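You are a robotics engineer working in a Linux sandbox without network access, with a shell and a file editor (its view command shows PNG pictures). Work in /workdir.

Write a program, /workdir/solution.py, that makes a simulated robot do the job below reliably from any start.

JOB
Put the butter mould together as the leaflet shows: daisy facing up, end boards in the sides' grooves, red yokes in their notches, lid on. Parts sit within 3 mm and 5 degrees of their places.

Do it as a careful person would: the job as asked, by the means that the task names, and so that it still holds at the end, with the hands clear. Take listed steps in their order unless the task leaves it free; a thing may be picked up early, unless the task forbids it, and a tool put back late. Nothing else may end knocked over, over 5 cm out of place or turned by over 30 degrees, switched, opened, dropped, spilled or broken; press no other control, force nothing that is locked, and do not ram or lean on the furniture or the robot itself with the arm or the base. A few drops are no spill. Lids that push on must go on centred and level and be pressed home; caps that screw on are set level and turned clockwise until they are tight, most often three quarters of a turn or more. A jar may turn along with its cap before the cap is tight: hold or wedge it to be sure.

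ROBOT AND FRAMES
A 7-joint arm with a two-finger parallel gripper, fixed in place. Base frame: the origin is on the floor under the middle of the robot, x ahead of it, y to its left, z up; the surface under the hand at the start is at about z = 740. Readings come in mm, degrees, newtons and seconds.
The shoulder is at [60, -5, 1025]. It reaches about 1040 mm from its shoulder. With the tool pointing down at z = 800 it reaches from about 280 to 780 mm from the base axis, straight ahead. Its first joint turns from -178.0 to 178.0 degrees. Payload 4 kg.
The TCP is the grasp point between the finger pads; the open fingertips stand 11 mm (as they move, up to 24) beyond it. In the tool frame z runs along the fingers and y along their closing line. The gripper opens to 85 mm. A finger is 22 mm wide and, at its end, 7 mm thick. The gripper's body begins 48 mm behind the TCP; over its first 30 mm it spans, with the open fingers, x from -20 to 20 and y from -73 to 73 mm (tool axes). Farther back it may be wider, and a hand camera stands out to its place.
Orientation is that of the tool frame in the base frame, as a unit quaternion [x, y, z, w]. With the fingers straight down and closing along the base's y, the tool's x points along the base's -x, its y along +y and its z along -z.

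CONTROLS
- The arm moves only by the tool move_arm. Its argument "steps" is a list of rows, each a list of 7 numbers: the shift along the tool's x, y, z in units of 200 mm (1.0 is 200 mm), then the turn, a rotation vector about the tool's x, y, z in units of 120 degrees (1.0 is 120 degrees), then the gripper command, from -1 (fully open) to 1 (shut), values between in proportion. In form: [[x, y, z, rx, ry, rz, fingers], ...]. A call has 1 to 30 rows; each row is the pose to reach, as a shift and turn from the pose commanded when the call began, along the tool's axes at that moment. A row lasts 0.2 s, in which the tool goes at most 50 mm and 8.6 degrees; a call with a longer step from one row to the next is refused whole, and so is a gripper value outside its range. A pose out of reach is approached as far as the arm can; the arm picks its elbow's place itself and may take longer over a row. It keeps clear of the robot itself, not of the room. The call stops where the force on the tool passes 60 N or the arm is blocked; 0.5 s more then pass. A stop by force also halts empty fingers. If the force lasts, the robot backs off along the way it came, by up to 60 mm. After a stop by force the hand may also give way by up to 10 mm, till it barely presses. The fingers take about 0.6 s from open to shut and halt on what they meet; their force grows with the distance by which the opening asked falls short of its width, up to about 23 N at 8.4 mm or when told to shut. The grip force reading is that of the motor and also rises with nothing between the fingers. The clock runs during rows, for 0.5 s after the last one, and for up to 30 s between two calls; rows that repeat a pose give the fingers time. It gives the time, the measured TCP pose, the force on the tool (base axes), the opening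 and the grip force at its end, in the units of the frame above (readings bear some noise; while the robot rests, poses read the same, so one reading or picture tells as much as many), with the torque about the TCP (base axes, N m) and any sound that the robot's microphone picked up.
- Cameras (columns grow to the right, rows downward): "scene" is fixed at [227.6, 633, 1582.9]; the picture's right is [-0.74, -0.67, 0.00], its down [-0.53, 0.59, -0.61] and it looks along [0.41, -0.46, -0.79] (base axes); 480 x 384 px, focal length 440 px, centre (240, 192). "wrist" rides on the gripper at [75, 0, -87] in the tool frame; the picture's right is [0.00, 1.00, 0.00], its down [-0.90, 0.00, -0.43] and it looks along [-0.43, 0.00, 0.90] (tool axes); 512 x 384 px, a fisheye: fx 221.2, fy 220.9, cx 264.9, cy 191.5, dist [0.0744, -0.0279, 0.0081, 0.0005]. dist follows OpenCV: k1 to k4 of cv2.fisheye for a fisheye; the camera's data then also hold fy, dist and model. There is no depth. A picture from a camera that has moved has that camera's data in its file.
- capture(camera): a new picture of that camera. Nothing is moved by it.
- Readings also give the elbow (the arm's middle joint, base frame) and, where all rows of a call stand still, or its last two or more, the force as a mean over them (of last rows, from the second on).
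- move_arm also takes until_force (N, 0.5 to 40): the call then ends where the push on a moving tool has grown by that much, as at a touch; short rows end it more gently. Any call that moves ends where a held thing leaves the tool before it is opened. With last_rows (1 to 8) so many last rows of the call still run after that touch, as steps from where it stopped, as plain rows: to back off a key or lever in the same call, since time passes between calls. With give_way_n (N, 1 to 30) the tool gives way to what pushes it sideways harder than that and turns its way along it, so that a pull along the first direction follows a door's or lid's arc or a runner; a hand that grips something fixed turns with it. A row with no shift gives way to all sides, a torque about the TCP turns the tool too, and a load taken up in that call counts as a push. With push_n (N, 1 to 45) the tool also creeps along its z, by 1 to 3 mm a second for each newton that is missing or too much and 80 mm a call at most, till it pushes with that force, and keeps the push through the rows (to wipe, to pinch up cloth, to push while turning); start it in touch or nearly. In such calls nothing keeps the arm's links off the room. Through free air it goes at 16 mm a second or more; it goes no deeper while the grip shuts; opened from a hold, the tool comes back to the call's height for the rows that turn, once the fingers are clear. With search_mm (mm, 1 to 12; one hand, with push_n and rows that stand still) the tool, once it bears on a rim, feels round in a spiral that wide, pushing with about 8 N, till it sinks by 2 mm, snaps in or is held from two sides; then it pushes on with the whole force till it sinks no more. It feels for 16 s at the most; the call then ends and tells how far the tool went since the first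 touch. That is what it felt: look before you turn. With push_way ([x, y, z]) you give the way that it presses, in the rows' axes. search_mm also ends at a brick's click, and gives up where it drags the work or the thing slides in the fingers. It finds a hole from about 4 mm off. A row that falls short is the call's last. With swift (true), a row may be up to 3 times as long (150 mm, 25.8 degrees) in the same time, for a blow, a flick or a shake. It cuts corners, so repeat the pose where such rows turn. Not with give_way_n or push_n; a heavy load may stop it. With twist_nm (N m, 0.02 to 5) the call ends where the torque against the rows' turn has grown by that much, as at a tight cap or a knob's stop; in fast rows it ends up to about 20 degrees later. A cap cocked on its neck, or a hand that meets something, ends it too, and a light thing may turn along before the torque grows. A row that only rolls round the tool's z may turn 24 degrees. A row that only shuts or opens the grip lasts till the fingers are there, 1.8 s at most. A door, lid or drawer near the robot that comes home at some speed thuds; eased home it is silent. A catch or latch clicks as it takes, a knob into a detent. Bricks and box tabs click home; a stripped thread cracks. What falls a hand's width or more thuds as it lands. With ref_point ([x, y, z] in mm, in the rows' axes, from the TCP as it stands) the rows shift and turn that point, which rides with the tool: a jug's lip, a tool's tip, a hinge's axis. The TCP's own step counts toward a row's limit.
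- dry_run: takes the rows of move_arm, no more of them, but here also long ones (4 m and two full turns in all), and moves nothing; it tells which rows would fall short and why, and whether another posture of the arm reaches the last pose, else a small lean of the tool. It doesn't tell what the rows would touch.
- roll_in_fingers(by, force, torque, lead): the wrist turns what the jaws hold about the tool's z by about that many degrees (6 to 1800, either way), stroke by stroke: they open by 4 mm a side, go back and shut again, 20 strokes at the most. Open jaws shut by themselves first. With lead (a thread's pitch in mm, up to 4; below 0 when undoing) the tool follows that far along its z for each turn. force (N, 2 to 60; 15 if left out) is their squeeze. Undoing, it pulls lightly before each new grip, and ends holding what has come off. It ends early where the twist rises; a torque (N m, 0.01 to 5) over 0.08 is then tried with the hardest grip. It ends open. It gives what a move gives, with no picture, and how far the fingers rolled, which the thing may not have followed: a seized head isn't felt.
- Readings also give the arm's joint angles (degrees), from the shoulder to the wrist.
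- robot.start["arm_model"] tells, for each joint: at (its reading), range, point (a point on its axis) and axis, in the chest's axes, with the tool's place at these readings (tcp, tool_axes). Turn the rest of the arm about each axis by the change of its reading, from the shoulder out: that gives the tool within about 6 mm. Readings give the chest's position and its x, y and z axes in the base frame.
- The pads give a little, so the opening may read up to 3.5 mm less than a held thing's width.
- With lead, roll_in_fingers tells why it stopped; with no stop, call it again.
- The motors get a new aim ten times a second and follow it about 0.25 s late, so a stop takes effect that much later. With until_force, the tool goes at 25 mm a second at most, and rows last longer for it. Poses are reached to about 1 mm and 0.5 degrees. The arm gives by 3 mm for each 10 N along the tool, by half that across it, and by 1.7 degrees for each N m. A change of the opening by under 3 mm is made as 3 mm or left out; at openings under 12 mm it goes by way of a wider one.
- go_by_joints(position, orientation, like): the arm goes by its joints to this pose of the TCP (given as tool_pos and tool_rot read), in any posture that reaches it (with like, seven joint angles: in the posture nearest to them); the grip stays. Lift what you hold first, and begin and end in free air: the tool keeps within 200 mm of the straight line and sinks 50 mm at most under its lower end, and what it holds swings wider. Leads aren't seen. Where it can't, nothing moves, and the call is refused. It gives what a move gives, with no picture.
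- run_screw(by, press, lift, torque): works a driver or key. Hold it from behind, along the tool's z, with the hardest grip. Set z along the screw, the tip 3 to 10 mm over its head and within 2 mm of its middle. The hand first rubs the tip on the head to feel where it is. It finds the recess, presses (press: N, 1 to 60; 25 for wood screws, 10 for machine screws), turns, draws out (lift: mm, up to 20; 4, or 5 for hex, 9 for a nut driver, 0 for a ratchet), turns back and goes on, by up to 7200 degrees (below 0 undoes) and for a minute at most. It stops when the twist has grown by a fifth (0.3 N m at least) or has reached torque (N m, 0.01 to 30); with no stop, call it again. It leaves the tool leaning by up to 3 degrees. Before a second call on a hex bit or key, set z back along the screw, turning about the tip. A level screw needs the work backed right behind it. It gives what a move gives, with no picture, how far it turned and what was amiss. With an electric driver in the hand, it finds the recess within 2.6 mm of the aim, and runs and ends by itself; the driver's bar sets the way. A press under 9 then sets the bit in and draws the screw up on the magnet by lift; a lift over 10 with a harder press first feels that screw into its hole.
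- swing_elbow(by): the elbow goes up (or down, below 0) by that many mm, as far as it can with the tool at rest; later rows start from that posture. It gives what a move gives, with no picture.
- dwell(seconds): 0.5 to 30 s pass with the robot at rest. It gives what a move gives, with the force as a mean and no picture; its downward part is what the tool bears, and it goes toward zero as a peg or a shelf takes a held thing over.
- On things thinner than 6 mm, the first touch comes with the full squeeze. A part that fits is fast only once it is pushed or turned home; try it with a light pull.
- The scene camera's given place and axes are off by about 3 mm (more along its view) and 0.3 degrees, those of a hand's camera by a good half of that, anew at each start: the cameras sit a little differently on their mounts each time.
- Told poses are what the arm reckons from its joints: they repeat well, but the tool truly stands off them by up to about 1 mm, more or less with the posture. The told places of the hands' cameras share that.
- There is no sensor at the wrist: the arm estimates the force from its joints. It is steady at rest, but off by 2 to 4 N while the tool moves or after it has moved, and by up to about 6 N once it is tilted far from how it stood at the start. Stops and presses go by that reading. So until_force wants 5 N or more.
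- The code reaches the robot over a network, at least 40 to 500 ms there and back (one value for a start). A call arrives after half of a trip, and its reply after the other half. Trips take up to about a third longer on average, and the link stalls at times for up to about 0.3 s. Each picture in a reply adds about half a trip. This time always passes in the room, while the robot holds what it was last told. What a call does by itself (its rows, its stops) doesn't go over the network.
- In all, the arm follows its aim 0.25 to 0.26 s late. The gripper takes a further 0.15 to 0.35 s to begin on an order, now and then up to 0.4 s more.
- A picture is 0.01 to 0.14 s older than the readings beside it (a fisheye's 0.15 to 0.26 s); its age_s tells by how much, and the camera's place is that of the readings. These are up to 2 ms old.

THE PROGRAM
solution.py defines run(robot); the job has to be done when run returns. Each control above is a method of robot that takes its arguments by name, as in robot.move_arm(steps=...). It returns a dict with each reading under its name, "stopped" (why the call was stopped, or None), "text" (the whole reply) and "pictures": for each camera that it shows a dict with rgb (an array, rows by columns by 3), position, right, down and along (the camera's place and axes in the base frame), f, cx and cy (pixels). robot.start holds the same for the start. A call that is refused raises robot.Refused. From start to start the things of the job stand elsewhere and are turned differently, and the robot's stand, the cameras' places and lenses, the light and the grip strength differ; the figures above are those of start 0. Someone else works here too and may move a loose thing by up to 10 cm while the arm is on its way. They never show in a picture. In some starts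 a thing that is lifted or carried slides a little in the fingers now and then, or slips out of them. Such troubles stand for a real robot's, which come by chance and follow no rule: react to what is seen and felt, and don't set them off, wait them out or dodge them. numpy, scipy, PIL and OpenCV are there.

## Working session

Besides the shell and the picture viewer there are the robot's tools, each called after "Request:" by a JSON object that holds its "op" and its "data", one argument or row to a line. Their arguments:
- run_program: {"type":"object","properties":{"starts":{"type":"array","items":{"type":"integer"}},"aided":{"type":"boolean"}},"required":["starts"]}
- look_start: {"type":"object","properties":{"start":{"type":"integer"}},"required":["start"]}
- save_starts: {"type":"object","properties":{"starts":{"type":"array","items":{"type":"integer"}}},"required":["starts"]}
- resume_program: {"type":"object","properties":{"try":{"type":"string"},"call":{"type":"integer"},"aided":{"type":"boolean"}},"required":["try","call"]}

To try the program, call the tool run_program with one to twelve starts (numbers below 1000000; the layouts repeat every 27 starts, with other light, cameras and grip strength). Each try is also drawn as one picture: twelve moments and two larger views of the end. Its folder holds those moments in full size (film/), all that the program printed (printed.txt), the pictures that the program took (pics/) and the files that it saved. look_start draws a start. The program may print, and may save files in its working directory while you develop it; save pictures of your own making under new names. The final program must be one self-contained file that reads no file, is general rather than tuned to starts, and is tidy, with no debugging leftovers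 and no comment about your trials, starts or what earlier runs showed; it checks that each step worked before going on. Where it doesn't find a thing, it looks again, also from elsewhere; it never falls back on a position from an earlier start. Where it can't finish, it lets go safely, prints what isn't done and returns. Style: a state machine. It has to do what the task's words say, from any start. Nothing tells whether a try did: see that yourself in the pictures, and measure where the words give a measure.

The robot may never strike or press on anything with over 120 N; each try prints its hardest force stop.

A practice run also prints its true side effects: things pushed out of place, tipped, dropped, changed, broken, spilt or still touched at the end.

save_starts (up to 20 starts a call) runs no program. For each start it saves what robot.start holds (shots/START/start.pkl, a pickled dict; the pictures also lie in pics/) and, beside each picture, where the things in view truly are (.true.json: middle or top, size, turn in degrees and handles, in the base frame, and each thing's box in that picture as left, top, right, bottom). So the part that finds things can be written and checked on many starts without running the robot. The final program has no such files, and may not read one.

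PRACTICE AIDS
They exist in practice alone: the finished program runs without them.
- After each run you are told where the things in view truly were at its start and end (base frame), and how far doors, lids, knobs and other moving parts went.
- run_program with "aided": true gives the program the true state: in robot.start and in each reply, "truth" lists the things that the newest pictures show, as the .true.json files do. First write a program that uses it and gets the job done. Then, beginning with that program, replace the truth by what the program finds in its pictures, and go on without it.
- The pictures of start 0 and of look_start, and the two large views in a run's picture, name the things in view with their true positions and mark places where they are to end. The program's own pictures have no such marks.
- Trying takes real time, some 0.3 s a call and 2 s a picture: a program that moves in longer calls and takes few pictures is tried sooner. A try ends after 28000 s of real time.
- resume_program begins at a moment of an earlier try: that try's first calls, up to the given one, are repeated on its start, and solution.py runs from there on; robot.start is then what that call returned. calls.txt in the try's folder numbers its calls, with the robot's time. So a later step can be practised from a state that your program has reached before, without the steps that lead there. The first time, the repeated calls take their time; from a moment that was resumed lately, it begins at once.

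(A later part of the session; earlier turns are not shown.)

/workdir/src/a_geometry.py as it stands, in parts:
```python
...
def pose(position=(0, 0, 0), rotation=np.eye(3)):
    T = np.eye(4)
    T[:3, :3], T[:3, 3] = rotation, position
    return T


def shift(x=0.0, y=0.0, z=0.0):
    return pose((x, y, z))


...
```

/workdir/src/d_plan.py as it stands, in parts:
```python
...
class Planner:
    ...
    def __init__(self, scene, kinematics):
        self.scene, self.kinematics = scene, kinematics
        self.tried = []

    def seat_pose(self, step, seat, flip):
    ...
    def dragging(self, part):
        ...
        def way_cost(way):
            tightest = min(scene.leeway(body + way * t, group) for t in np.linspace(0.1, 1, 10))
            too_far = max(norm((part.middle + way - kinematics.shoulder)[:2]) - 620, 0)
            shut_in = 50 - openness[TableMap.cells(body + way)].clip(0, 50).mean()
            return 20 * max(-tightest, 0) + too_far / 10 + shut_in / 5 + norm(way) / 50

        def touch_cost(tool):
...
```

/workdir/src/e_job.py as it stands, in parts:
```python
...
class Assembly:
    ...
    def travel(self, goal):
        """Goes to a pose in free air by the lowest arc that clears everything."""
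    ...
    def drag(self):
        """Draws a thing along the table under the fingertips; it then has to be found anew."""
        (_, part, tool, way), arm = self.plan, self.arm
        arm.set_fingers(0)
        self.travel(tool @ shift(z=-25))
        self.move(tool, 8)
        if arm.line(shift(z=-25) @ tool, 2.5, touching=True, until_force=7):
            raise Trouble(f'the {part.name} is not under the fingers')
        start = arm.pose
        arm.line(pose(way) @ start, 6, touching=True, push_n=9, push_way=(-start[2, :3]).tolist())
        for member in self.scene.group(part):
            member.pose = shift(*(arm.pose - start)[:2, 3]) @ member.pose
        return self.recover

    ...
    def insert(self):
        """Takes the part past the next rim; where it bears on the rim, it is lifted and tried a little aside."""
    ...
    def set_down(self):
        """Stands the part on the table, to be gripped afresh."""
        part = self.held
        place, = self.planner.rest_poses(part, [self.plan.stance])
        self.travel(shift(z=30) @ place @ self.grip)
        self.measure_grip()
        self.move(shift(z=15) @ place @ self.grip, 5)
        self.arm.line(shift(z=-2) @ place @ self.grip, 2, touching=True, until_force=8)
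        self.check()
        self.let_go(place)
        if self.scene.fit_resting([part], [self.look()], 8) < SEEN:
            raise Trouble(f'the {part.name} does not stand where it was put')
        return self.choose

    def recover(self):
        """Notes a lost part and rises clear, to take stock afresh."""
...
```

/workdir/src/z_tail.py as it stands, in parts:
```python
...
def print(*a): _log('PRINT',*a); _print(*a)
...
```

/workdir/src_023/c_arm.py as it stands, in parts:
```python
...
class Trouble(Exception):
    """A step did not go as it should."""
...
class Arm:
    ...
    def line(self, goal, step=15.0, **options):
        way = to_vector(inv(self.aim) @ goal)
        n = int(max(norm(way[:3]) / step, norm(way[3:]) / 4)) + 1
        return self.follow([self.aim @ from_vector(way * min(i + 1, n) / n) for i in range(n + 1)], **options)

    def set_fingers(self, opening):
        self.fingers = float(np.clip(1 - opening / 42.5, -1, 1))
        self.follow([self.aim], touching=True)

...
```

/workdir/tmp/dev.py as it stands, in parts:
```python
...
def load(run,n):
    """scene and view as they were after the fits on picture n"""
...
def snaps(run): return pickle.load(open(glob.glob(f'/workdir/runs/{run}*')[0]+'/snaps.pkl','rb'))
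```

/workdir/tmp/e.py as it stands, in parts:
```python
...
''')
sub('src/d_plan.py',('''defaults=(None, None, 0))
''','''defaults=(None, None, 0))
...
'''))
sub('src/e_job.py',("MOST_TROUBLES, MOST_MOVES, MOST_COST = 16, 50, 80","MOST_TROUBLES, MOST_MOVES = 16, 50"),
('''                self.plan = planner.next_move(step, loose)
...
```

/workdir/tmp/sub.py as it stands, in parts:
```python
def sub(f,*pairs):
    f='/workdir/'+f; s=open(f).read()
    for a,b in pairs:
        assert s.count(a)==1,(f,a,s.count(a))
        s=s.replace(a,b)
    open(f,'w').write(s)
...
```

```bash
cd /workdir && cat src/a_geometry.py
```

```text
"""Assembles the butter mould: daisy plate, sides, end boards, yokes, lid.

The parts are found by their outlines against the table and measured by fitting their edges in the wrist
camera's pictures. Before a part goes in, it and the mould are measured in one and the same picture.
Lengths are in mm, angles in degrees, poses are 4 x 4 matrices in the base frame unless named otherwise.
"""
import itertools
from collections import namedtuple
from functools import cached_property

import cv2
import numpy as np
from numpy.linalg import inv, norm
from scipy.ndimage import minimum_filter1d
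from scipy.spatial.transform import Rotation

TABLE = 740.0


# ---------------------------------------------------------------- poses

def pose(position=(0, 0, 0), rotation=np.eye(3)):
    T = np.eye(4)
    T[:3, :3], T[:3, 3] = rotation, position
    return T


def shift(x=0.0, y=0.0, z=0.0):
    return pose((x, y, z))


def turn(axis, angle):
    return pose(rotation=Rotation.from_euler(axis, angle, degrees=True).as_matrix())


def from_vector(v):
    """The pose of a shift and a rotation vector."""
    return pose(v[:3], Rotation.from_rotvec(np.array(v[3:], float), degrees=True).as_matrix())


def to_vector(T):
    return np.r_[T[:3, 3], Rotation.from_matrix(T[:3, :3]).as_rotvec(degrees=True)]


def turn_about(point, rotation_vector):
    return pose(point) @ from_vector([0, 0, 0, *rotation_vector]) @ pose(-point)


def apply(T, points):
    return points @ T[:3, :3].T + T[:3, 3]


def unit(v):
    return v / np.maximum(norm(v, axis=-1, keepdims=True), 1e-9)


def wrap(angle):
    return (angle + 180.0) % 360.0 - 180.0


def heading(v):
    return np.degrees(np.arctan2(v[1], v[0]))


def angle_about(axis, a, b):
    return np.degrees(np.arctan2(np.cross(a, b) @ axis, a @ b))


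def gap(A, B):
    """Distance and angle between two poses."""
    v = to_vector(inv(A) @ B)
    return norm(v[:3]), norm(v[3:])


def levelled(T):
    """The nearest pose that has one of its axes plumb."""
    axis = T[:3, np.abs(T[2, :3]).argmax()]
    axis = axis * np.sign(axis[2])
    angle = np.degrees(np.arccos(min(axis[2], 1.0)))
    return turn_about(T[:3, 3], unit(np.cross(axis, [0, 0, 1])) * angle) @ T


DOWN = turn('y', 180)
HALF_TURN = turn('z', 180)
STANCES = [turn('x', 90 * i) for i in range(4)] + [turn('y', 90), turn('y', -90)]


# ---------------------------------------------------------------- shapes

class Shape:
    """A solid made of boxes, with points spread along its edges.

    Rings (x, y, z, radius) are round edges on top faces; lumps are boxes that only hide and collide.
    """

    def __init__(self, boxes, bevel=0.0, rings=(), lumps=()):
        self.boxes = np.array(list(boxes) + list(lumps), float)
        self.low, self.high = self.boxes[:, :, 0].min(0), self.boxes[:, :, 1].max(0)
        self.middle = (self.low + self.high) / 2
        self.corners = np.array([c for box in self.boxes for c in itertools.product(*box)])
        self.bevel, self.skin, self.core = bevel, self.filling(14), self.filling(9, 3)
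        samples = list(self._straight_edges(np.array(boxes, float))) + list(self._round_edges(rings))
        self.points, self.along, self.face_a, self.face_b, self.convex, self.family = map(np.array, zip(*samples))

    @staticmethod
    def _straight_edges(boxes):
        cuts = [np.unique(boxes[:, a]) for a in range(3)]
        solid = np.zeros([len(c) + 1 for c in cuts], bool)
        for box in boxes:
            solid[tuple(slice(*(np.searchsorted(c, span) + 1)) for c, span in zip(cuts, box))] = True
        for a, b, c in ((0, 1, 2), (1, 2, 0), (2, 0, 1)):
            ea, eb, ec = np.eye(3)[[a, b, c]]
            cells = solid.transpose(a, b, c)
            for j, k in np.ndindex(len(cuts[b]), len(cuts[c])):
                around = cells[1:-1, j:j + 2, k:k + 2]
                for _, run in itertools.groupby(range(len(around)), lambda i: around[i].tobytes()):
                    run = list(run)
                    quad = around[run[0]]
                    if quad.sum() % 2 == 0:
                        continue
                    convex = quad.sum() == 1
                    sign_b, sign_c = (1 - 2 * np.argwhere(quad == convex)[0]) * (1 if convex else -1)
                    first, last = cuts[a][run[0]] + 1.5, cuts[a][run[-1] + 1] - 1.5
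                    for t in np.linspace(first, last, int(2.2 * np.sqrt(max(last - first, 0)))):
                        yield ea * t + eb * cuts[b][j] + ec * cuts[c][k], ea, eb * sign_b, ec * sign_c, convex, a

    @staticmethod
    def _round_edges(rings):
        up = np.array([0.0, 0.0, 1.0])
        for x, y, z, radius in rings:
            for t in np.linspace(0, 2 * np.pi, 12, endpoint=False):
                out = np.array([np.cos(t), np.sin(t), 0])
                yield [x, y, z] + out * radius, np.cross(up, out), up, up, False, 3

    def edges_from(self, eye):
        """Where the rounded edges appear from the eye, and which of them are plain to see."""
        ray = unit(eye - self.points)
        a, b = (ray * self.face_a).sum(1), (ray * self.face_b).sum(1)
        outline = (a < 0) | (b < 0)
        grazing = unit(np.abs(b)[:, None] * self.face_a + np.abs(a)[:, None] * self.face_b)
        normal = np.where(outline[:, None], grazing, unit(self.face_a + self.face_b))
        points = self.points + (self.bevel * self.convex)[:, None] * (normal - self.face_a - self.face_b)
        return points, (np.maximum(a, b) > 0.08) & (self.convex | (self.family == 3))

    def hides(self, eye, points):
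        way = eye - points
        way = np.where(np.abs(way) < 1e-6, 1e-6, way)[:, None]
        t0 = (self.boxes[:, :, 0] + 0.02 - points[:, None]) / way
        t1 = (self.boxes[:, :, 1] - 0.02 - points[:, None]) / way
        enters, leaves = np.minimum(t0, t1).max(2), np.maximum(t0, t1).min(2)
        return ((leaves > np.maximum(enters, 0.002)) & (enters < 1)).any(1)

    def distance(self, points):
        """The least distance of the points from the solid, below 0 inside it."""
        out = np.maximum(self.boxes[:, :, 0] - points[:, None], points[:, None] - self.boxes[:, :, 1])
        return (norm(np.maximum(out, 0), axis=2) + np.minimum(out.max(2), 0)).min()

    def set_on(self, T, floor):
        """The pose raised or lowered till the solid touches a floor at that height."""
        return shift(z=floor - apply(T, self.corners)[:, 2].min()) @ T

    def flip(self, axis):
        return pose(self.middle) @ turn(axis, 180) @ pose(-self.middle)

    def filling(self, pitch, inset=0.0):
        """Points spread through the solid, from its surface or from that far under it."""
        grids = [np.meshgrid(*(np.linspace(a, b, int((b - a) / pitch) + 2) for a, b in box))
                 for box in self.boxes + [inset, -inset]]
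        return np.vstack([np.stack(grid, -1).reshape(-1, 3) for grid in grids])


def blocks(x, y, z):
    """Boxes mirrored in x and y: a number is a half size, a pair is a span on either side."""
    def spans(s):
        return [(-s, s)] if np.isscalar(s) else [s, (-s[1], -s[0])]
    return [(a, b, z) for a in spans(x) for b in spans(y)]


def stand_shape(length, width, pitch, slot):
    rails = [(pitch - slot - 7.5, pitch - slot), (pitch + slot, pitch + slot + 7.5)]
    return Shape(blocks(length, width, (0, 6)) + [b for rail in rails for b in blocks(length, rail, (6, 16))])


BASE = Shape(blocks(110, 65, (4, 16)) + blocks(110, 27.25, (16, 24)) + blocks(110, (40.8, 65), (16, 24))
             + blocks((95.8, 110), 65, (16, 24)), 0.3, lumps=blocks((37, 43), 3, (24, 31)) + blocks(95, 50, (0, 4)))
DAISY = Shape(blocks(52.5, 26.75, (0, 14)), 0.1, rings=[(x, 0, 14, 4) for x in (-40, 40)])
SIDE = Shape([((-69.3, 69.3), (-6, 1), (0, 60))] + blocks(53.4, 6, (0, 60)) + blocks((62.75, 69.3), 6, (0, 60))
             + blocks((69.3, 86.8), 6, (0, 54)) + blocks((86.8, 95), 6, (0, 60)), 0.4)
END = Shape(blocks(31.9, 4, (0, 51)), 1.3)
YOKE = Shape(blocks(54, 7.95, (25.9, 42)) + blocks((40.9, 54), 7.95, (0, 25.9)), 1.7)
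LID = Shape(blocks(64, 40, (12, 20)), 1.5,
            lumps=blocks(53, 27, (0, 12)) + blocks(9, 9, (20, 32)) + blocks(15, 15, (32, 48)))
WIDE_STAND = stand_shape(50, 50, 30, 7)
NARROW_STAND = stand_shape(25, 47.5, 27.5, 5)


def fingertip(opening):
    """How far the fingertips stand beyond the TCP."""
    return np.sqrt(56.8 ** 2 - (opening / 2 - 5.4) ** 2) - 32.4


_GRIPPERS = {}


def gripper_shape(opening):
    """Fingers, links and body in the tool frame."""
    half = round(min(opening, 85)) / 2
    if half not in _GRIPPERS:
        tip = fingertip(2 * half)
        _GRIPPERS[half] = Shape(
            blocks(11, (half, half + 7), (tip - 38, tip)),
            lumps=blocks(8, (half + 7, half + 14), (tip - 44, tip - 9))
            + blocks(19, (half, half + 18), (-56, tip - 39))
            + blocks(16, (half + 18, min(half + 40, 75)), (-56, tip - 43)) + blocks(20, 73, (-90, -57)))
    return _GRIPPERS[half]


WRIST = Shape([((55, 105), (-24, 24), (-125, -76))], lumps=blocks(40, 40, (-190, -80)))


class Part:
    """A thing on the table.

    holder is the stand or base that it sits in, floor the height that it rests level on (None once it is held, or
    has fallen and leans), seat its place in the mould once it sits there. A doubted part is taken to be in its
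    holder, though the pictures do not bear that out.
    """

    def __init__(self, name, shape, holder=None, place=np.eye(4)):
        self.name, self.shape = name, shape
        self.found = self.doubted = self.foot_hidden = False
        self.put(shift(z=TABLE) @ place, holder)

    def put(self, place, holder=None):
        self.pose, self.holder, self.seat = place, holder, None
        self.floor = apply(place, self.shape.corners)[:, 2].min()

    def loosen(self):
        self.holder = self.floor = self.seat = None

    @property
    def settled(self):
        """Its pose, made level and set on its floor."""
        return self.pose if self.floor is None else self.shape.set_on(levelled(self.pose), self.floor)

    @property
    def middle(self):
        return apply(self.pose, self.shape.middle)

    def misfit(self, place):
        """How far any of its corners is from that place: along the table, and in height."""
        off = apply(inv(place) @ self.pose, self.shape.corners) - self.shape.corners
        return norm(off[:, :2], axis=1).max(), np.abs(off[:, 2]).max()


def solids_of(parts):
    return [(p.shape, p.pose) for p in parts]
```

```bash
cd /workdir && cat src/b_vision.py
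```

```text
# ---------------------------------------------------------------- seeing

# The support from which a thing counts as seen, and from which there is no doubt of it.
SEEN, PLAIN = 0.5, 0.75


class View:
    """One picture of the wrist camera; hand lists the posed shapes that hide the room from it."""

    def __init__(self, picture, mount, tool, hand):
        axes = np.array([picture['right'], picture['down'], picture['along']]).T
        self.told = pose(picture['position'], Rotation.from_matrix(axes).as_matrix())
        self.pose = self.told @ mount
        self.tool, self.hand = tool, hand
        self.focal = np.array([picture['f'], picture['fy']])
        self.centre = np.array([picture['cx'], picture['cy']]) - 0.5
        self.lens = np.r_[np.asarray(picture['dist'])[::-1], 1.0]
        image = cv2.GaussianBlur(picture['rgb'].astype(np.float32), (0, 0), 0.6)
        self.image = image * np.float32(np.clip(115 / np.median(image[20:200, 100:420]), 0.6, 2.5))

    def project(self, points):
        q = (points - self.pose[:3, 3]) @ self.pose[:3, :3]
        r = np.maximum(np.hypot(q[..., 0], q[..., 1]), 1e-9)
        angle = np.minimum(np.arctan2(r, q[..., 2]), 1.5)
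        return q[..., :2] * (angle * np.polyval(self.lens, angle ** 2) / r)[..., None] * self.focal + self.centre

    @cached_property
    def rays(self):
        """Directions through every fourth pixel, in the camera's frame."""
        height, width = self.image.shape[:2]
        q = (np.stack(np.meshgrid(np.arange(1.5, width, 4), np.arange(1.5, height, 4)), -1) - self.centre) / self.focal
        angles = np.linspace(0, 1.5, 100)
        angle = np.interp(norm(q, axis=2), angles * np.polyval(self.lens, angles ** 2), angles)
        return np.dstack([unit(q) * np.sin(angle)[..., None], np.cos(angle)])

    def past(self, solids):
        """The pixels that look well past these posed shapes and lie within the rim of the lens."""
        far = apply(self.pose, 1500 * self.rays.reshape(-1, 3))
        hidden = self.rays[..., 2] < 0.45
        for shape, T in solids:
            hidden |= shape.hides(apply(inv(T), self.pose[:3, 3]), apply(inv(T), far)).reshape(hidden.shape)
        return cv2.dilate(hidden.repeat(4, 0).repeat(4, 1).astype(np.uint8), np.ones((9, 9)), borderValue=1) == 0

    @cached_property
    def clear(self):
        return self.past(self.hand)

    def pixel(self, uv):
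        height, width = self.image.shape[:2]
        whole = np.rint(uv).astype(int)
        return whole[..., 1].clip(0, height - 1), whole[..., 0].clip(0, width - 1)

    @cached_property
    def colours(self):
        """Per pixel: whether it is usable, shows the blue table, shows wood, shows red paint."""
        r, g, b = cv2.GaussianBlur(self.image, (0, 0), 0.6).transpose(2, 0, 1)
        warmth = (r - b) / (r + g + b + 15)
        redness = (r - g) / np.maximum(g - b, 5)
        warm = warmth > 0.13
        masks = [self.clear, warmth < -0.01, warm & (redness < 4), warm & (redness > 3)]
        return np.dstack(masks) & self.clear[..., None]

    @cached_property
    def bare(self):
        """The pixels that lie well within bare table."""
        return cv2.erode(self.colours[..., 1].astype(np.uint8), np.ones((5, 5))) > 0

    @staticmethod
    def contrast(step):
        """The strength of a colour step; a change of hue counts for more than one of shade."""
        return np.sqrt(step.mean(-1) ** 2 + 6 * step.var(-1))

    @cached_property
    def edge_maps(self):
        """Edge strength from 0 to 1 across each of eight directions: sharp, and widened."""
        du, dv = (cv2.Sobel(self.image, cv2.CV_32F, a, 1 - a, scale=0.25) for a in (1, 0))
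        angles = np.arange(8, dtype=np.float32) * np.float32(np.pi / 8)
        across = np.array([self.contrast(du * np.cos(a) + dv * np.sin(a)) for a in angles])
        across = np.maximum(across - np.roll(across, 4, 0), 0)
        sharp = across / (across + 15)
        return sharp, np.array([cv2.blur(cv2.dilate(m, np.ones((3, 3))), (3, 3)) for m in sharp])

    def find_edges(self, uv, normal, reach):
        """Offset along the normal and strength of the likeliest edge within reach of each pixel."""
        t = np.arange(-reach - 1, reach + 1.01, 0.5)
        line = uv[:, None] + t[:, None] * normal[:, None]
        aside = (normal[:, ::-1] * [1, -1])[:, None]
        profile = sum(cv2.remap(self.image, (line + k * aside).astype(np.float32), None, cv2.INTER_CUBIC,
                                borderMode=cv2.BORDER_REPLICATE) for k in (-1, 0, 1)) / 3
        strength = self.contrast(profile[:, 2:] - profile[:, :-2])
        before, here, after, t = strength[:, :-2], strength[:, 1:-1], strength[:, 2:], t[2:-2]
        score = ((here >= before) & (here > after)) * here * np.exp(-(t / reach) ** 2)
        best = np.arange(len(uv)), score.argmax(1)
        a, b, c = before[best], here[best], after[best]
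        found = score[best] > 0
        return np.where(found, t[best[1]] + 0.25 * (c - a) / np.maximum(2 * b - a - c, 1e-6), reach), b * found


Edges = namedtuple('Edges', 'points uv normal slope family')
Fit = namedtuple('Fit', 'support pose')


def best_of(fits):
    return max(fits, key=lambda fit: fit.support)


class Body:
    """Parts that are fitted as one rigid thing; spread is how far its frame may be off, per axis."""

    def __init__(self, parts, spread, frame=None, prior=None):
        self.parts, self.spread = parts, np.array(spread, float)
        self.frame = parts[0].pose if frame is None else frame
        self.prior = self.frame if prior is None else prior

    def move_to(self, frame):
        for part in self.parts:
            part.pose = from_vector(to_vector(frame @ inv(self.frame) @ part.pose))
        self.frame = frame


class Scene:
    """What is known of the things on the table, and the means to measure them in pictures."""

    def __init__(self):
        self.base, self.daisy, self.lid = Part('base', BASE), Part('daisy plate', DAISY), Part('lid', LID)
        wide, narrow = Part('wide stand', WIDE_STAND), Part('narrow stand', NARROW_STAND)
        self.sides = [Part('side', SIDE, wide, shift(0, y, 6)) for y in (-30, 30)]
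        self.ends = [Part('end board', END, narrow, shift(0, y, 6)) for y in (-27.5, 27.5)]
        self.yokes = [Part('yoke', YOKE) for _ in range(2)]
        self.parts = [self.base, wide, *self.sides, self.lid, self.daisy, narrow, *self.ends, *self.yokes]
        self.mount = np.eye(4)
        self.table = None
        self.random = np.random.default_rng(0)

    @property
    def known(self):
        return [p for p in self.parts if p.found]

    @property
    def missing(self):
        """The job's parts that are not accounted for; first those known to be loose, which may hide the others."""
        parts = [p for p in self.parts if (p.doubted or not p.found) and p.shape not in (WIDE_STAND, NARROW_STAND)]
        return sorted(parts, key=lambda p: p.holder is not None)

    def group(self, root):
        return [root] + [p for p in self.parts if p.holder is root]

    def edges(self, parts, view):
        """The parts' edge points that the view should show."""
        eye = view.pose[:3, 3]
        rows = []
        for part in parts:
            shape = part.shape
            points, plain = shape.edges_from(apply(inv(part.pose), eye))
            plain &= (shape.points[:, 2] > 1) | (not part.foot_hidden)
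            rows.append((apply(part.pose, points[plain]), apply(part.pose, shape.points[plain]),
                         shape.along[plain] @ part.pose[:3, :3].T, shape.family[plain]))
        points, corners, along, family = map(np.concatenate, zip(*rows))
        uv = view.project(points)
        seen = view.clear[view.pixel(uv)] & (corners[:, 2] > TABLE + 1.2)
        for other in self.parts:
            if other.found or other in parts:
                back = inv(other.pose)
                seen[seen] = ~other.shape.hides(apply(back, eye), apply(back, corners[seen]))
        points, uv = points[seen], uv[seen]
        jacobian = np.stack([view.project(points + e * 0.1) - uv for e in np.eye(3)], 2) * 10
        normal = unit(np.einsum('nij,nj->ni', jacobian, along[seen]))[:, ::-1] * [1, -1]
        return Edges(points, uv, normal, np.einsum('ni,nij->nj', normal, jacobian), family[seen])

    @staticmethod
    def weights(family):
        """Weights that keep the few short edges from being outvoted by the long ones."""
        w = np.maximum(np.bincount(family)[family], 10) ** -0.5
        return w / w.sum()

    def support(self, parts, views, within=1.0, family=None):
        """The share of the parts' edge points, or of one family of them, that have an edge in the pictures.

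        Points that fall on bare table count against it.
        """
        hits, families = [], []
        for view in views:
            e = self.edges(parts, view)
            if len(e.uv):
                offset, strength = view.find_edges(e.uv, e.normal, within + 0.5)
                hits.extend(np.where(view.bare[view.pixel(e.uv)], -2, (np.abs(offset) < within) & (strength > 7)))
                families.extend(e.family)
        if len(hits) < 10:
            return 0.0
        weights = self.weights(np.array(families)) * [family in (None, f) for f in families]
        return float(weights @ hits / max(weights.sum(), 1e-9))

    def belied(self, part, views):
        """Whether the views should show the part well and do not."""
        in_sight = max((len(self.edges([part], view).uv) for view in views), default=0)
        return in_sight > len(part.shape.points) / 5 and self.support([part], views, 1.5) < 0.35

    def search(self, body, views, span):
        """Moves the body to the pose within the span that lies best on the pictures' edges."""
        span = np.array(span, float)
        sights = [(view, e) for view in views for e in [self.edges(body.parts, view)] if len(e.uv) >= 10]
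        if not sights:
            return

        def scores(moves, level):
            turns = Rotation.from_rotvec(moves[:, 3:], degrees=True).as_matrix().transpose(0, 2, 1)
            total = 0
            for view, e in sights:
                some = slice(None, None, len(e.uv) // 150 + 1)
                points = apply(inv(body.frame), e.points[some]) @ turns + moves[:, None, :3]
                direction = np.rint(heading(e.normal[some].T) / 22.5).astype(int) % 8
                rows, columns = view.pixel(view.project(apply(body.frame, points)))
                total = total + view.edge_maps[level][direction, rows, columns] @ self.weights(e.family[some])
            return total / len(sights) - 0.01 * norm(moves / np.maximum(span, 1e-6), axis=1)

        moves = self.random.uniform(-1, 1, (3000, 6)) * span * self.random.uniform(0.2, 1, (3000, 1)) ** 0.5
        for keep, scale, level in ((30, 0.12, 1), (20, 0.05, 1), (10, 0.02, 0)):
            best = moves[np.argsort(-scores(moves, level))[:keep]]
            moves = np.vstack([best, best.repeat(30, 0) + self.random.normal(0, scale, (keep * 30, 6)) * span])
        body.move_to(body.frame @ from_vector(moves[scores(moves, 0).argmax()]))

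    def refine(self, bodies, views, reaches=(2.5, 2, 1.5, 1.5), calibrate=False):
        """Least-squares fit of the bodies to the edges, and on request of the camera's mount as well."""
        def rates(frame, e):
            slope = e.slope @ frame[:3, :3]
            return np.c_[slope, np.radians(np.cross(apply(inv(frame), e.points), slope))]

        n = len(bodies)
        wobble = np.zeros((len(views), 6))
        slack = np.array([[2.5] * 3 + [0.25] * 3] + [[0.35] * 3 + [0.04] * 3] * len(views))
        stiffness = np.vstack([[b.spread for b in bodies], slack * (1 if calibrate else 1e-4)]).ravel() ** -2.0
        for reach in reaches:
            strain = np.vstack([[to_vector(inv(b.prior) @ b.frame) for b in bodies],
                                to_vector(self.mount) * calibrate, wobble]).ravel()
            H, g = np.diag(stiffness), -stiffness * strain
            for (i, body), (j, view) in itertools.product(enumerate(bodies), enumerate(views)):
                e = self.edges(body.parts, view)
                if len(e.uv) < 5:
                    continue
                offset, strength = view.find_edges(e.uv, e.normal, reach)
                w = 4 * np.clip((strength - 4) / 15, 0, 1) / (1 + (offset / (0.4 * reach)) ** 2) ** 2
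                by_camera = -rates(view.pose, e)
                A = np.c_[rates(body.frame, e), by_camera, by_camera]
                at = (6 * np.array([[i], [n], [n + 1 + j]]) + np.arange(6)).ravel()
                H[np.ix_(at, at)] += A.T @ (A * w[:, None])
                g[at] += A.T @ (w * offset)
            step = np.linalg.solve(H, g).reshape(-1, 6)
            for body, move in zip(bodies, step):
                body.move_to(body.frame @ from_vector(move))
            if calibrate:
                self.mount = self.mount @ from_vector(step[n])
                wobble += step[n + 1:]
                for view, move in zip(views, wobble):
                    view.pose = view.told @ from_vector(move) @ self.mount

    def fit_resting(self, parts, views, span=5.0):
        """Measures parts that rest level near their known place; gives their support."""
        frame = pose(parts[0].middle)
        prior = parts[0].settled @ inv(parts[0].pose) @ frame
        body = Body(parts, (span, span, 0.4, 0.1, 0.1, span), frame, prior)
        self.search(body, views, (span, span, 0, 0, 0, span))
        self.refine([body], views)
        return self.support(parts, views)

    def clearance(self, points, skip=()):
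        """The least distance of the points from the table and the known things on it."""
        low, high = points.min(0), points.max(0)
        least = min(low[2] - TABLE + 2, 40)
        for part in self.known:
            away = norm(part.middle - np.clip(part.middle, low, high)) - norm(part.shape.high - part.shape.middle)
            if part not in skip and away < least:
                least = min(least, part.shape.distance(apply(inv(part.pose), points)))
        return least

    def leeway(self, points, skip=()):
        """The same as clearance, with the backdrop counted in."""
        return min(self.clearance(points, skip), self.table.backdrop_distance(points) if self.table else np.inf)


def shades(view, part, spots):
    """How light these spots on the part look; None unless all are in view."""
    pixels = view.pixel(view.project(apply(part.pose, np.array(spots, float))))
    return view.image[pixels][:, 0] + 1 if view.clear[pixels].all() else None


def groove_vote(view, side):
    """Above 0 if the side's top shows dark gaps where its model has the grooves."""
    front, back = (shades(view, side, [(x + dx, y, 60) for x in (-58, 58) for dx in (-2, 0, 2)]) for y in (3.6, -3.6))
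    return 0 if front is None or back is None or side.pose[2, 2] < 0.9 else np.log(back / front).mean()


def daisy_vote(view, plate):
    """Above 0 if the carved flower is on the top face of the plate's model."""
    facing = unit(apply(inv(plate.pose), view.pose[:3, 3]) - DAISY.middle)[2]
    face = shades(view, plate, [(x, y, 14 * (facing > 0)) for x in range(-20, 21, 2) for y in range(-20, 21, 2)])
    if face is None or abs(facing) < 0.25:
        return 0
    return facing * (0.7 - np.percentile(face, 8) / np.percentile(face, 80))


def face_right_way(part, views):
    """Turns the model of a side or of the daisy plate round if the pictures say so; tells whether it did."""
    vote, axis = {SIDE: (groove_vote, 'z'), DAISY: (daisy_vote, 'x')}.get(part.shape, (None, None))
    if vote is None or sum(vote(v, part) / norm(v.pose[:3, 3] - part.middle) ** 4 for v in views) >= 0:
        return False
    part.pose = part.pose @ part.shape.flip(axis)
    return True


# ---------------------------------------------------------------- finding

class TableMap:
    """Level slices of the space over the table, carved by where the views see bare table."""

    CELL = 2.5
    XS, YS = np.arange(200, 1000, CELL), np.arange(-580, 740, CELL)
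    GRID = np.stack(np.meshgrid(XS, YS, [TABLE], indexing='ij'), -1)[:, :, 0]
    HEIGHTS = (5, 12, 20, 35, 48)

    def __init__(self, views):
        self.free, self.wood, self.red = [], [], []
        for height in self.HEIGHTS:
            votes = sum(v.colours[v.pixel(v.project(self.GRID + [0, 0, height]))].astype(np.float32) for v in views)
            seen, table, wood, red = votes.transpose(2, 0, 1)
            self.free.append(np.minimum(table, 1))
            self.wood.append(wood / np.maximum(seen, 1) * (table == 0))
            self.red.append(red / np.maximum(seen, 1) * (table == 0))
        self.outline([])

    @classmethod
    def cells(cls, points):
        cells = np.rint((points - cls.GRID[0, 0]) / cls.CELL).astype(int)
        return cells[..., 0].clip(0, len(cls.XS) - 1), cells[..., 1].clip(0, len(cls.YS) - 1)

    def outline(self, parts):
        """Marks out the table's top, and the foot of whatever stands behind it, such as the leaflet."""
        bare = (cv2.morphologyEx(self.free[0], cv2.MORPH_OPEN, np.ones((3, 3))) > 0) | self.footprint(parts, 8)
        self.foot = minimum_filter1d((bare * self.XS[:, None]).max(0), 13)
        self.top = np.maximum.accumulate(bare, 0) & (self.XS[:, None] < self.foot)

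    def backdrop_distance(self, points):
        ahead = np.interp(points[:, 1], self.YS, self.foot) - points[:, 0]
        return (0.83 * ahead + 0.55 * (points[:, 2] - TABLE)).min()

    def section(self, solids, height, origin, size):
        """The cells that the posed shapes fill at that height over the table, or at any height."""
        image = np.zeros(size, np.uint8)
        for shape, T in solids:
            for corners in apply(T, shape.corners).reshape(-1, 8, 3):
                if height is None or corners[:, 2].min() - 1 <= TABLE + height <= corners[:, 2].max():
                    cells = np.rint((corners[:, :2] - origin)[:, ::-1] / self.CELL * 16).astype(np.int32)
                    cv2.fillConvexPoly(image, cv2.convexHull(cells), 1, shift=4)
        return image

    def footprint(self, parts, margin):
        return self.grown(self.section(solids_of(parts), None, self.GRID[0, 0, :2], self.GRID.shape[:2]), margin) > 0

    @staticmethod
    def grown(image, cells):
        return cv2.dilate(image, cv2.getStructuringElement(cv2.MORPH_ELLIPSE, (2 * cells + 1,) * 2))

    def peaks(self, score, least, apart, count):
        for _ in range(count):
            i, j = np.unravel_index(score.argmax(), score.shape)
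            if score[i, j] < least:
                return
            yield i, j
            score[max(i - apart, 0):i + apart + 1, max(j - apart, 0):j + apart + 1] = -1

    def candidates(self, solids, known):
        """The likeliest shifts and turns on the table for these posed shapes, away from the known parts."""
        half = int(max(norm(apply(T, s.skin)[:, :2], axis=1).max() for s, T in solids) / self.CELL) + 7
        origin, size = np.full(2, -half * self.CELL), (2 * half + 1,) * 2
        vacant = ~self.footprint(known, 1)
        filled = [m * vacant for m in (self.red if solids[0][0] is YOKE else self.wood)]
        best, best_yaw = np.full(vacant.shape, -1.0), np.zeros(vacant.shape)
        for yaw in range(-90, 90, 6):
            turned = [(s, turn('z', yaw) @ T) for s, T in solids]
            inside = around = inside_area = around_area = 0
            for height, full, free in zip(self.HEIGHTS, filled, self.free):
                cut = self.section(turned, height, origin, size)
                if cut.any():
                    ring = self.grown(cut, 5) - self.grown(cut, 1)
                    inside = inside + cv2.filter2D(full, -1, np.float32(cut), borderType=cv2.BORDER_CONSTANT)
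                    around = around + cv2.filter2D(free, -1, np.float32(ring), borderType=cv2.BORDER_CONSTANT)
                    inside_area, around_area = inside_area + int(cut.sum()), around_area + int(ring.sum())
            score = (inside / inside_area) ** 4 * (0.25 + around / around_area)
            best_yaw[score > best] = yaw
            best = np.maximum(best, score)
        return [shift(*self.GRID[cell][:2]) @ turn('z', best_yaw[cell]) for cell in self.peaks(best, 0.05, 6, 4)]

    def strange_spots(self, views, known):
        """Places where the views show wood or paint that none of the known parts accounts for."""
        votes = sum((v.colours[..., 2:].any(2) & v.past(solids_of(known)))[v.pixel(v.project(self.GRID + [0, 0, 5]))]
                    for v in views)
        strange = np.float32(self.top & (self.free[0] == 0) & (votes > 1))
        return [self.GRID[cell] for cell in self.peaks(cv2.GaussianBlur(strange, (0, 0), 8), 0.12, 35, 4)]

    def openness(self, known):
        """Per cell: how far it is from the known parts and from the table's rim."""
        return cv2.distanceTransform(np.uint8(self.top & ~self.footprint(known, 1)), cv2.DIST_L2, 5) * self.CELL

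    def free_spot(self, known, centre, radius):
        """A place with room all round, about that far from the centre."""
        away = (self.GRID - centre)[..., :2]
        detour = 0.5 * np.abs(norm(away, axis=2) - radius) + 0.02 * np.abs(away[..., 1])
        score = np.minimum(self.openness(known), 150) - detour
        return self.GRID[np.unravel_index(score.argmax(), score.shape)]


def nearest_views(views, point, count=4):
    showing = [v for v in views if v.clear[v.pixel(v.project(point))]]
    return sorted(showing, key=lambda v: norm(v.pose[:3, 3] - point))[:count]


def locate(scene, root, views):
    """Looks for a thing, with what it holds, where it last was and then all over the table; gives the support."""
    def places():
        yield last
        if root.floor is not None:
            yield from scene.table.candidates(solids, scene.known)

    parts, last = scene.group(root), shift(*root.middle[:2])
    solids = [(p.shape, inv(last) @ p.pose) for p in parts]
    best, best_poses = 0.0, [p.pose for p in parts]
    for place in places():
        for part, (_, T) in zip(parts, solids):
            part.pose = place @ T
        support = scene.fit_resting(parts, nearest_views(views, root.middle), 8)
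        if support > best and scene.clearance(apply(root.settled, root.shape.core)) > 0:
            best, best_poses = support, [p.pose for p in parts]
        if best > PLAIN:
            break
    for part, T in zip(parts, best_poses):
        part.pose = T
    return best


def take_stock(scene, views, held):
    """Finds all the things that lie as they did, wherever they may have been moved to."""
    scene.table = TableMap(views)
    for part in scene.parts:
        part.found = part is held
    for root in [p for p in scene.parts if p.holder is None and p is not held]:
        if locate(scene, root, views) > SEEN:
            for part in scene.group(root):
                part.found = True
                if part.seat is None:
                    face_right_way(part, nearest_views(views, part.middle))
    check_contents(scene, views)


def check_contents(scene, views):
    """Checks one by one the parts that should sit in the stands and in the mould."""
    for part in scene.parts:
        part.doubted = bool(part.found and part.holder and scene.belied(part, nearest_views(views, part.middle)))
    scene.table.outline(scene.known)
```

```bash
cd /workdir && cat src/b_zhunt.py
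```

```text
class Hunt:
    """A search for a fallen part, which may lie any way up and lean on other things."""

    # Per round: how many guesses are kept, how far their offspring stray (mm), how wide the edges are drawn.
    ROUNDS = ([(400, 9, 2)] * 3 + [(200, 6, 2)] * 4 + [(100, 4, 2)] * 4 + [(60, 3, 1)] * 5 + [(30, 1.5, 1)] * 5
              + [(12, 0.7, 0)] * 4)

    def __init__(self, scene, part, views):
        self.scene, self.part, self.shape, self.views = scene, part, part.shape, views
        part.found = False
        self.evidence = [self.news(view) for view in views]
        solid = np.vstack([apply(p.pose, p.shape.filling(1.6)) for p in scene.known])
        self.relief = np.full(TableMap.GRID.shape[:2], TABLE)
        np.maximum.at(self.relief, TableMap.cells(solid), solid[:, 2])
        self.relief = cv2.erode(self.relief, np.ones((3, 3)))

    def news(self, view):
        """What the known parts leave unexplained: edges from sharp to wide, and colour that speaks for or against."""
        e = self.scene.edges(self.scene.known, view)
        fresh = view.clear.astype(np.uint8)
        along = 5 * e.normal[:, ::-1] * [1, -1]
        cv2.polylines(fresh, np.rint(np.stack([e.uv - along, e.uv + along], 1)).astype(np.int32), False, 0, 2)
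        edges = [np.array([cv2.blur(cv2.dilate(m * fresh, np.ones((n, n))), (n, n)) for m in view.edge_maps[0]])
                 for n in (1, 3, 7)]
        _, table, wood, red = view.colours.transpose(2, 0, 1)
        mine, rivals = (red, self.scene.yokes) if self.shape is YOKE else (wood, self.scene.parts)
        return edges, (mine & view.past(solids_of(p for p in rivals if p.found))) - 1.5 * table

    def lacking(self, turns, middles):
        """By how much the part, so turned and placed, must rise to rest on what is under it."""
        points = (self.shape.skin[::len(self.shape.skin) // 120 + 1] - self.shape.middle) @ turns + middles[:, None]
        return (self.relief[TableMap.cells(points)] - points[..., 2]).max(1)

    def scores(self, turns, middles, level):
        shape = self.shape
        some = np.flatnonzero(shape.convex)
        some = some[np.linspace(0, len(some) - 1, (200, 120, 60)[level]).astype(int)]
        local = shape.points[some] - shape.middle
        points, along = local @ turns + middles[:, None], shape.along[some] @ turns
        core = (np.random.default_rng(0).permutation(shape.core)[:30] - shape.middle) @ turns + middles[:, None]
        total = 0
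        for view, (edges, colour) in zip(self.views, self.evidence):
            uv = view.project(points)
            direction = np.rint(heading((view.project(points + along) - uv).T).T / 22.5 + 4).astype(int) % 8
            eye = np.einsum('nij,nj->ni', turns, view.pose[:3, 3] - middles)
            facing = np.maximum(*(eye @ f.T - (local * f).sum(1) for f in (shape.face_a[some], shape.face_b[some]))) > 0
            total = total + (edges[level][(direction, *view.pixel(uv))] * facing).sum(1) / facing.sum(1).clip(1)
            total = total + 0.3 * colour[view.pixel(view.project(core))].mean(1)
        return total / len(self.views) - 0.01 * (np.abs(self.lacking(turns, middles)) - 3).clip(0, 10)

    def guesses(self, spot, scatter, count):
        """Random ways to lie round the spot; some are like the part's last known pose."""
        random = self.scene.random
        tilts = random.normal(0, 1, (count, 3)) * [1, 1, 0] * random.choice([0, 15, 30], (count, 1))
        turns = (Rotation.from_rotvec(tilts, degrees=True) * Rotation.from_euler('z', random.uniform(0, 7, (count, 1)))
                 * Rotation.from_matrix(random.choice(STANCES, count)[:, :3, :3])).inv().as_matrix()
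        middles = spot + random.normal(0, scatter, (count, 3))
        few = count // 20
        turns[:few], middles[:few] = self.strayed(self.part.pose[None, :3, :3].transpose(0, 2, 1).repeat(few, 0),
                                                  np.tile(self.part.middle, (few, 1)), 8)
        middles[:, 2] += self.lacking(turns, middles)
        return turns, middles

    def strayed(self, turns, middles, spread):
        count, size = len(turns), self.shape.high - self.shape.middle
        steps = self.scene.random.normal(0, spread, (count, 6)) * (self.scene.random.random((count, 6)) < 0.6)
        swings = Rotation.from_rotvec(steps[:, 3:] / np.sqrt(size @ size - size ** 2)).as_matrix()
        return swings @ turns, middles + np.einsum('ni,nij->nj', steps[:, :3], turns)

    def likeliest(self, spot, scatter):
        """Poses that lie well on the pictures: many guesses are bred and thinned out, round by round."""
        batches = [self.guesses(spot, scatter, 4000) for _ in range(10)]
        scores = np.concatenate([self.scores(*batch, 2) for batch in batches])
        turns, middles = map(np.concatenate, zip(*batches))
        for keep, spread, level in self.ROUNDS:
            kept = np.argsort(-scores)[:keep]
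            parents = turns[kept], middles[kept]
            turns, middles = self.strayed(*(p.repeat(24, 0) for p in parents), spread)
            middles[1::2, 2] += self.lacking(turns[1::2], middles[1::2])
            turns[::24], middles[::24] = parents
            scores = self.scores(turns, middles, level)
            best = scores.reshape(keep, 24).argmax(1) + 24 * np.arange(keep)
            turns, middles, scores = turns[best], middles[best], scores[best]
        return [pose(middle, R.T) @ pose(-self.shape.middle) for R, middle in zip(turns, middles)]

    def judge(self, guess, span=0.0):
        """Fits the part from that guess; gives its support, less for cutting into other things, and its pose."""
        scene, part = self.scene, self.part
        part.pose = guess
        body = Body([part], (3,) * 6, guess @ pose(self.shape.middle))
        if span:
            scene.search(body, self.views, (span,) * 6)
        scene.refine([body], self.views, (3, 2, 1.5, 1.5))
        overlap = max(-scene.clearance(apply(part.pose, self.shape.core)), 0)
        return Fit(scene.support([part], self.views) - 0.1 * overlap + 0.01 * part.pose[2, 2], part.pose)

    def flat(self, T):
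        return self.shape.set_on(levelled(T), TABLE)

    def best_fit(self, guesses):
        flips = [np.eye(4)] + [self.shape.flip(axis) for axis in 'xyz']
        best = best_of(self.judge(T @ flip) for T in guesses + [self.flat(T) for T in guesses[:4]] for flip in flips)
        for _ in range(3):
            starts = best.pose, self.flat(best.pose)
            best = best_of([best] + [self.judge(T @ flip, 4) for T in starts for flip in flips])
        return best

    def find(self, spot):
        """Puts the part's model where the pictures show the part; tells whether they do."""
        part, last = self.part, self.part.pose
        best = self.best_fit([last])
        for scatter in (45, 18):
            part.pose = last
            if best.support < PLAIN:
                best = best_of([best, self.best_fit(self.likeliest(spot, scatter))])
        seen = best.support > SEEN + 0.1
        part.pose, part.found = last, seen or part.doubted
        if seen:
            part.put(best.pose)
            if max(part.misfit(self.flat(best.pose))) < 2:
                part.put(self.flat(best.pose))
            else:
                part.loosen()
            face_right_way(part, self.views)
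        return seen
```

```bash
cd /workdir && python3 - <<'E'
import sys; sys.path.insert(0,'tmp')
from sub import *
sub('src/e_job.py',
("""        arm.line(pose(way) @ start, 6, touching=True, push_n=9, push_way=(-start[2, :3]).tolist())
""","""        arm.line(pose(way) @ start, 5, touching=True, until_force=20, push_n=9, push_way=(-start[2, :3]).tolist())
"""),
("""        arm.set_fingers(0)
        self.travel(tool @ shift(z=-25))
""","""        self.planner.awkward_spots.append(part.middle)
        arm.set_fingers(0)
        self.travel(tool @ shift(z=-25))
"""),
("""            raise Trouble(f'the {part.name} does not stand where it was put')
        return self.choose
""","""            raise Trouble(f'the {part.name} does not stand where it was put')
        wrist_flipped = self.arm.reading['joint angles'][5] < 0
        return self.recover if wrist_flipped else self.choose
"""))
sub('src/d_plan.py',
("        self.tried = []\n","        self.tried, self.awkward_spots = [], []\n"),
("""            return 20 * max(-tightest, 0) + too_far / 10 + shut_in / 5 + norm(way) / 50
""","""            returns = sum(norm(part.middle + way - spot) < 30 for spot in self.awkward_spots)
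            return 20 * max(-tightest, 0) + too_far / 10 + shut_in / 5 + norm(way) / 100 + 8 * returns
"""))
E
./mkresume 025_start8 88
```

```text
(no output)
```

Request:
{"op": "resume_program", "data": {
  "try": "025_start8",
  "call": 85,
  "aided": true
}}

```text
start 8: the program ran to its end; ended at 1329 s after 465 calls; force stops 0; side effects: none; picture: runs/030_start8/film.png
truly, at the start (base frame, mm): mould base middle [526.0, -24.0, 756.0], turned -88.0 degrees; daisy plate middle [585.0, -209.0, 747.0], turned 113.0 degrees; grooved side middle [732.0, 182.0, 776.0], turned -88.0 degrees; end board middle [716.0, -193.0, 771.0], turned -61.0 degrees; locking yoke middle [461.0, 133.0, 761.0], turned -12.0 degrees; grooved side middle [791.0, 184.0, 776.0], turned -88.0 degrees; end board middle [764.0, -166.0, 771.0], turned -61.0 degrees; locking yoke middle [583.0, 172.0, 761.0], turned 95.0 degrees; mould lid middle [753.0, -29.0, 764.0], turned 113.0 degrees
truly, at the end (base frame, mm): mould base middle [526.0, -24.0, 756.0], turned -88.0 degrees; grooved side middle [493.0, -26.0, 786.0], turned -88.0 degrees; end board middle [529.0, -82.0, 789.0], turned 2.0 degrees; locking yoke middle [529.0, -102.0, 805.0], turned 3.0 degrees; grooved side middle [560.0, -22.0, 786.0], turned 92.0 degrees; locking yoke middle [523.0, 54.0, 805.0], turned -176.0 degrees; mould lid middle [527.0, -24.0, 828.0], turned -88.0 degrees; wide drying stand middle [745.0, 156.0, 748.0], turned -98.0 degrees; narrow drying stand middle [740.0, -179.0, 748.0], turned -61.0 degrees
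The butter mould is assembled.
```

```bash
cd /workdir && grep -n -E "DRAG|TIP|HUNT|PRINT|passes|60 N" runs/030_start8/log.txt | tr -s ' ' | cut -c1-200
```

```text
45: 29 HUNT side True 0.9 None [828.2 188.5 755.5] up [-0. -0.9 -0.3] ERR [-0.5 -0.6 0. ] tilt 109 est 108.8
51: 29 PLAN side DRAG [828.2 188.5 755.5] [-13.9 -78.8 0. ] [799. 183.6 800.9] [ 0.2 0. -1. ] cost 22.39
104: 67 HUNT side True 0.91 None [836.7 176.2 748.9] up [-0. -1. -0.1] ERR [-0.2 0.1 -0.3] tilt 96 est 95.1
110: 67 PLAN side DRAG [836.7 176.2 748.9] [ -6.9 -39.4 0. ] [834.3 178.9 785.7] [ 0.3 0.1 -1. ] cost 22.79
148: 97 PLAN side DRAG [831.5 138.2 747.8] [ -6.9 -39.4 0. ] [830. 141.3 784.9] [ 0.2 0. -1. ] cost 21.28
185:126 PLAN side DRAG [825.5 98.6 747.5] [ 6.9 -39.4 0. ] [824.9 102.1 784.8] [ 0.2 0. -1. ] cost 21.39
222:155 PLAN side DRAG [834.1 64.2 746.6] [ -0. -40. 0.] [833.1 67.9 783.8] [ 0.2 0. -1. ] cost 20.93
261:185 PLAN side DRAG [834.2 27.2 746.4] [-61.3 -51.4 0. ] [833.3 31.3 783.7] [ 0.2 0. -1. ] cost 12.56
298:214 PLAN side TIP [774.8 -20.7 747.2] up [-0. -1. -0.1] -> [ 0. -1. -0.] [ 563.4 -232.2 763.3] cost 36.47 w 60.0 d 12.0 tilts [30.2 30. ] [30. 95. 92.] [-38. 54. -55.]
320:231 PLAN side TIP [ 528.4 -293.9 746.1] up [-0. -1. -0.] -> [-1. 0. 0.] [ 528. -273.4 851.6] cost 13.82 w 60.0 d 13.5 tilts [45. 45.] [-43. 72. -43.] [ 63. 53. -133.]
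342:248 PLAN side TIP [ 528.1 -289.5 835.2] up [-1. 0. -0.] -> [0. 0. 1.] [ 544.8 -262.1 802.8] cost 7.75 w 12.0 d 30.0 tilts [45.1 45. ] [-104. 34. -32.] [ 42. 76. -135.]
733:465 PRINT The butter mould is assembled.
```

```bash
cd /workdir && for r in 0 10 5; do echo == $r; grep -E "PRINT|STATE recover" runs/025_start$r/log.txt | head -7 | cut -c1-120; python3 -c "
import pickle; S=pickle.load(open('runs/025_start$r/snaps.pkl','rb')); print([k for k in S if 100<k<160])"; done
```

```text
== 0
133 PRINT DROP end board 0.25
136 PRINT carry: the end board has slipped out of the fingers
136 STATE recover cpu 32
168 PRINT seek: not to be seen: end board
168 STATE recover cpu 49
200 PRINT seek: not to be seen: end board
200 STATE recover cpu 64
[102, 105, 111, 114, 117, 125, 128, 142, 144, 146, 148, 150, 152, 154, 156, 158]
== 10
120 PRINT DROP end board 0.76
123 PRINT carry: the end board has slipped out of the fingers
123 STATE recover cpu 35
155 PRINT seek: not to be seen: end board, side
155 STATE recover cpu 69
188 PRINT seek: not to be seen: end board, side
188 STATE recover cpu 105
[101, 104, 112, 115, 129, 131, 133, 135, 137, 139, 141, 143, 145, 147, 149, 151, 153, 155]
== 5
 99 PRINT DROP end board 0.86
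102 PRINT carry: the end board has slipped out of the fingers
102 STATE recover cpu 34
152 PRINT pick: the fingers do not get round the end board
152 STATE recover cpu 78
181 PRINT pick: the fingers do not get round the end board
181 STATE recover cpu 83
[108, 110, 112, 114, 116, 118, 120, 122, 124, 126, 128, 130, 132, 134, 137, 142, 147, 150, 158]
```

```bash
cd /workdir && ./mkresume 025_start0 142
```

```text
(no output)
```

Request:
{"op": "resume_program", "data": {
  "try": "025_start0",
  "call": 139,
  "aided": true
}}

```text
start 0: the program ran to its end; ended at 578 s after 180 calls; force stops 0; side effects: none; picture: runs/031_start0/film.png
truly, at the start (base frame, mm): mould base middle [676.0, 174.0, 756.0], turned -180.0 degrees; daisy plate middle [409.0, 216.0, 747.0], turned -127.0 degrees; grooved side middle [657.0, 442.0, 776.0], turned -81.0 degrees; end board middle [710.0, 46.0, 771.0], turned -125.0 degrees; locking yoke middle [557.0, 411.0, 761.0], turned 85.0 degrees; grooved side middle [716.0, 452.0, 776.0], turned -81.0 degrees; end board middle [755.0, 14.0, 771.0], turned -125.0 degrees; locking yoke middle [398.0, 346.0, 761.0], turned 57.0 degrees; mould lid middle [446.0, -46.0, 764.0], turned 143.0 degrees; narrow drying stand middle [733.0, 30.0, 748.0], turned -125.0 degrees
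truly, at the end (base frame, mm): mould base middle [677.0, 174.0, 756.0], turned -180.0 degrees; grooved side middle [677.0, 141.0, 786.0], turned 0.0 degrees; end board middle [619.0, 175.0, 789.0], turned -90.0 degrees; locking yoke middle [755.0, 176.0, 805.0], turned 90.0 degrees; grooved side middle [677.0, 209.0, 786.0], turned -180.0 degrees; locking yoke middle [599.0, 175.0, 805.0], turned -90.0 degrees; mould lid middle [677.0, 175.0, 828.0], turned -180.0 degrees; narrow drying stand middle [732.0, 30.0, 748.0], turned -125.0 degrees
The butter mould is assembled.
```

```bash
cd /workdir && ./ev; ./mkresume 025_start10 129
```

```text
031_start0 HUNT end board True endTIP:c15@29 set_down@36 endTIP:c7@45 set_down@52 "OK"@180 worst 1.0
```

Request:
{"op": "resume_program", "data": {
  "try": "025_start10",
  "call": 126,
  "aided": true
}}

```text
start 10: the program ran to its end; ended at 552 s after 152 calls; force stops 0; side effects: none; picture: runs/032_start10/film.png
truly, at the start (base frame, mm): mould base middle [698.0, 221.0, 756.0], turned 112.0 degrees; daisy plate middle [669.0, -175.0, 747.0], turned -165.0 degrees; grooved side middle [587.0, 465.0, 776.0], turned -106.0 degrees; end board middle [733.0, -2.0, 771.0], turned -73.0 degrees; locking yoke middle [354.0, 459.0, 761.0], turned 127.0 degrees; grooved side middle [645.0, 449.0, 776.0], turned -106.0 degrees; end board middle [786.0, 14.0, 771.0], turned -73.0 degrees; locking yoke middle [464.0, 326.0, 761.0], turned 141.0 degrees; mould lid middle [509.0, 32.0, 764.0], turned 156.0 degrees; narrow drying stand middle [760.0, 6.0, 748.0], turned -73.0 degrees
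truly, at the end (base frame, mm): mould base middle [698.0, 221.0, 756.0], turned 112.0 degrees; grooved side middle [666.0, 209.0, 786.0], turned -68.0 degrees; locking yoke middle [727.0, 150.0, 805.0], turned 21.0 degrees; grooved side middle [729.0, 234.0, 786.0], turned 112.0 degrees; end board middle [719.0, 169.0, 790.0], turned -158.0 degrees; locking yoke middle [669.0, 294.0, 805.0], turned -158.0 degrees; mould lid middle [698.0, 222.0, 828.0], turned 112.0 degrees; narrow drying stand middle [760.0, 6.0, 748.0], turned -73.0 degrees
The butter mould is assembled.
```

```bash
cd /workdir && ./ev; ./mkresume 025_start5 108
```

```text
032_start10 belied side True 0.33 HUNT end board True end:slid2.2@42 ym@83 ym@87 "OK"@152 worst 1.5
```

Request:
{"op": "resume_program", "data": {
  "try": "025_start5",
  "call": 105,
  "aided": true
}}

```text
start 5: the program ran to its end; ended at 624 s after 232 calls; force stops 0; side effects: none; picture: runs/033_start5/film.png
truly, at the start (base frame, mm): mould base middle [572.0, 192.0, 756.0], turned 180.0 degrees; daisy plate middle [625.0, -9.0, 747.0], turned 62.0 degrees; grooved side middle [648.0, 417.0, 776.0], turned -91.0 degrees; end board middle [715.0, 32.0, 771.0], turned -95.0 degrees; locking yoke middle [384.0, 330.0, 761.0], turned 96.0 degrees; grooved side middle [708.0, 417.0, 776.0], turned -91.0 degrees; end board middle [770.0, 27.0, 771.0], turned -95.0 degrees; locking yoke middle [473.0, 317.0, 761.0], turned -134.0 degrees; mould lid middle [699.0, -166.0, 764.0], turned 119.0 degrees; narrow drying stand middle [743.0, 29.0, 748.0], turned -95.0 degrees
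truly, at the end (base frame, mm): mould base middle [573.0, 192.0, 756.0], turned 179.0 degrees; grooved side middle [572.0, 158.0, 786.0], turned -1.0 degrees; end board middle [515.0, 192.0, 789.0], turned 89.0 degrees; locking yoke middle [651.0, 191.0, 805.0], turned 89.0 degrees; grooved side middle [574.0, 226.0, 786.0], turned 179.0 degrees; locking yoke middle [495.0, 193.0, 805.0], turned -91.0 degrees; mould lid middle [573.0, 191.0, 828.0], turned 180.0 degrees; narrow drying stand middle [743.0, 29.0, 748.0], turned -95.0 degrees
The butter mould is assembled.
```

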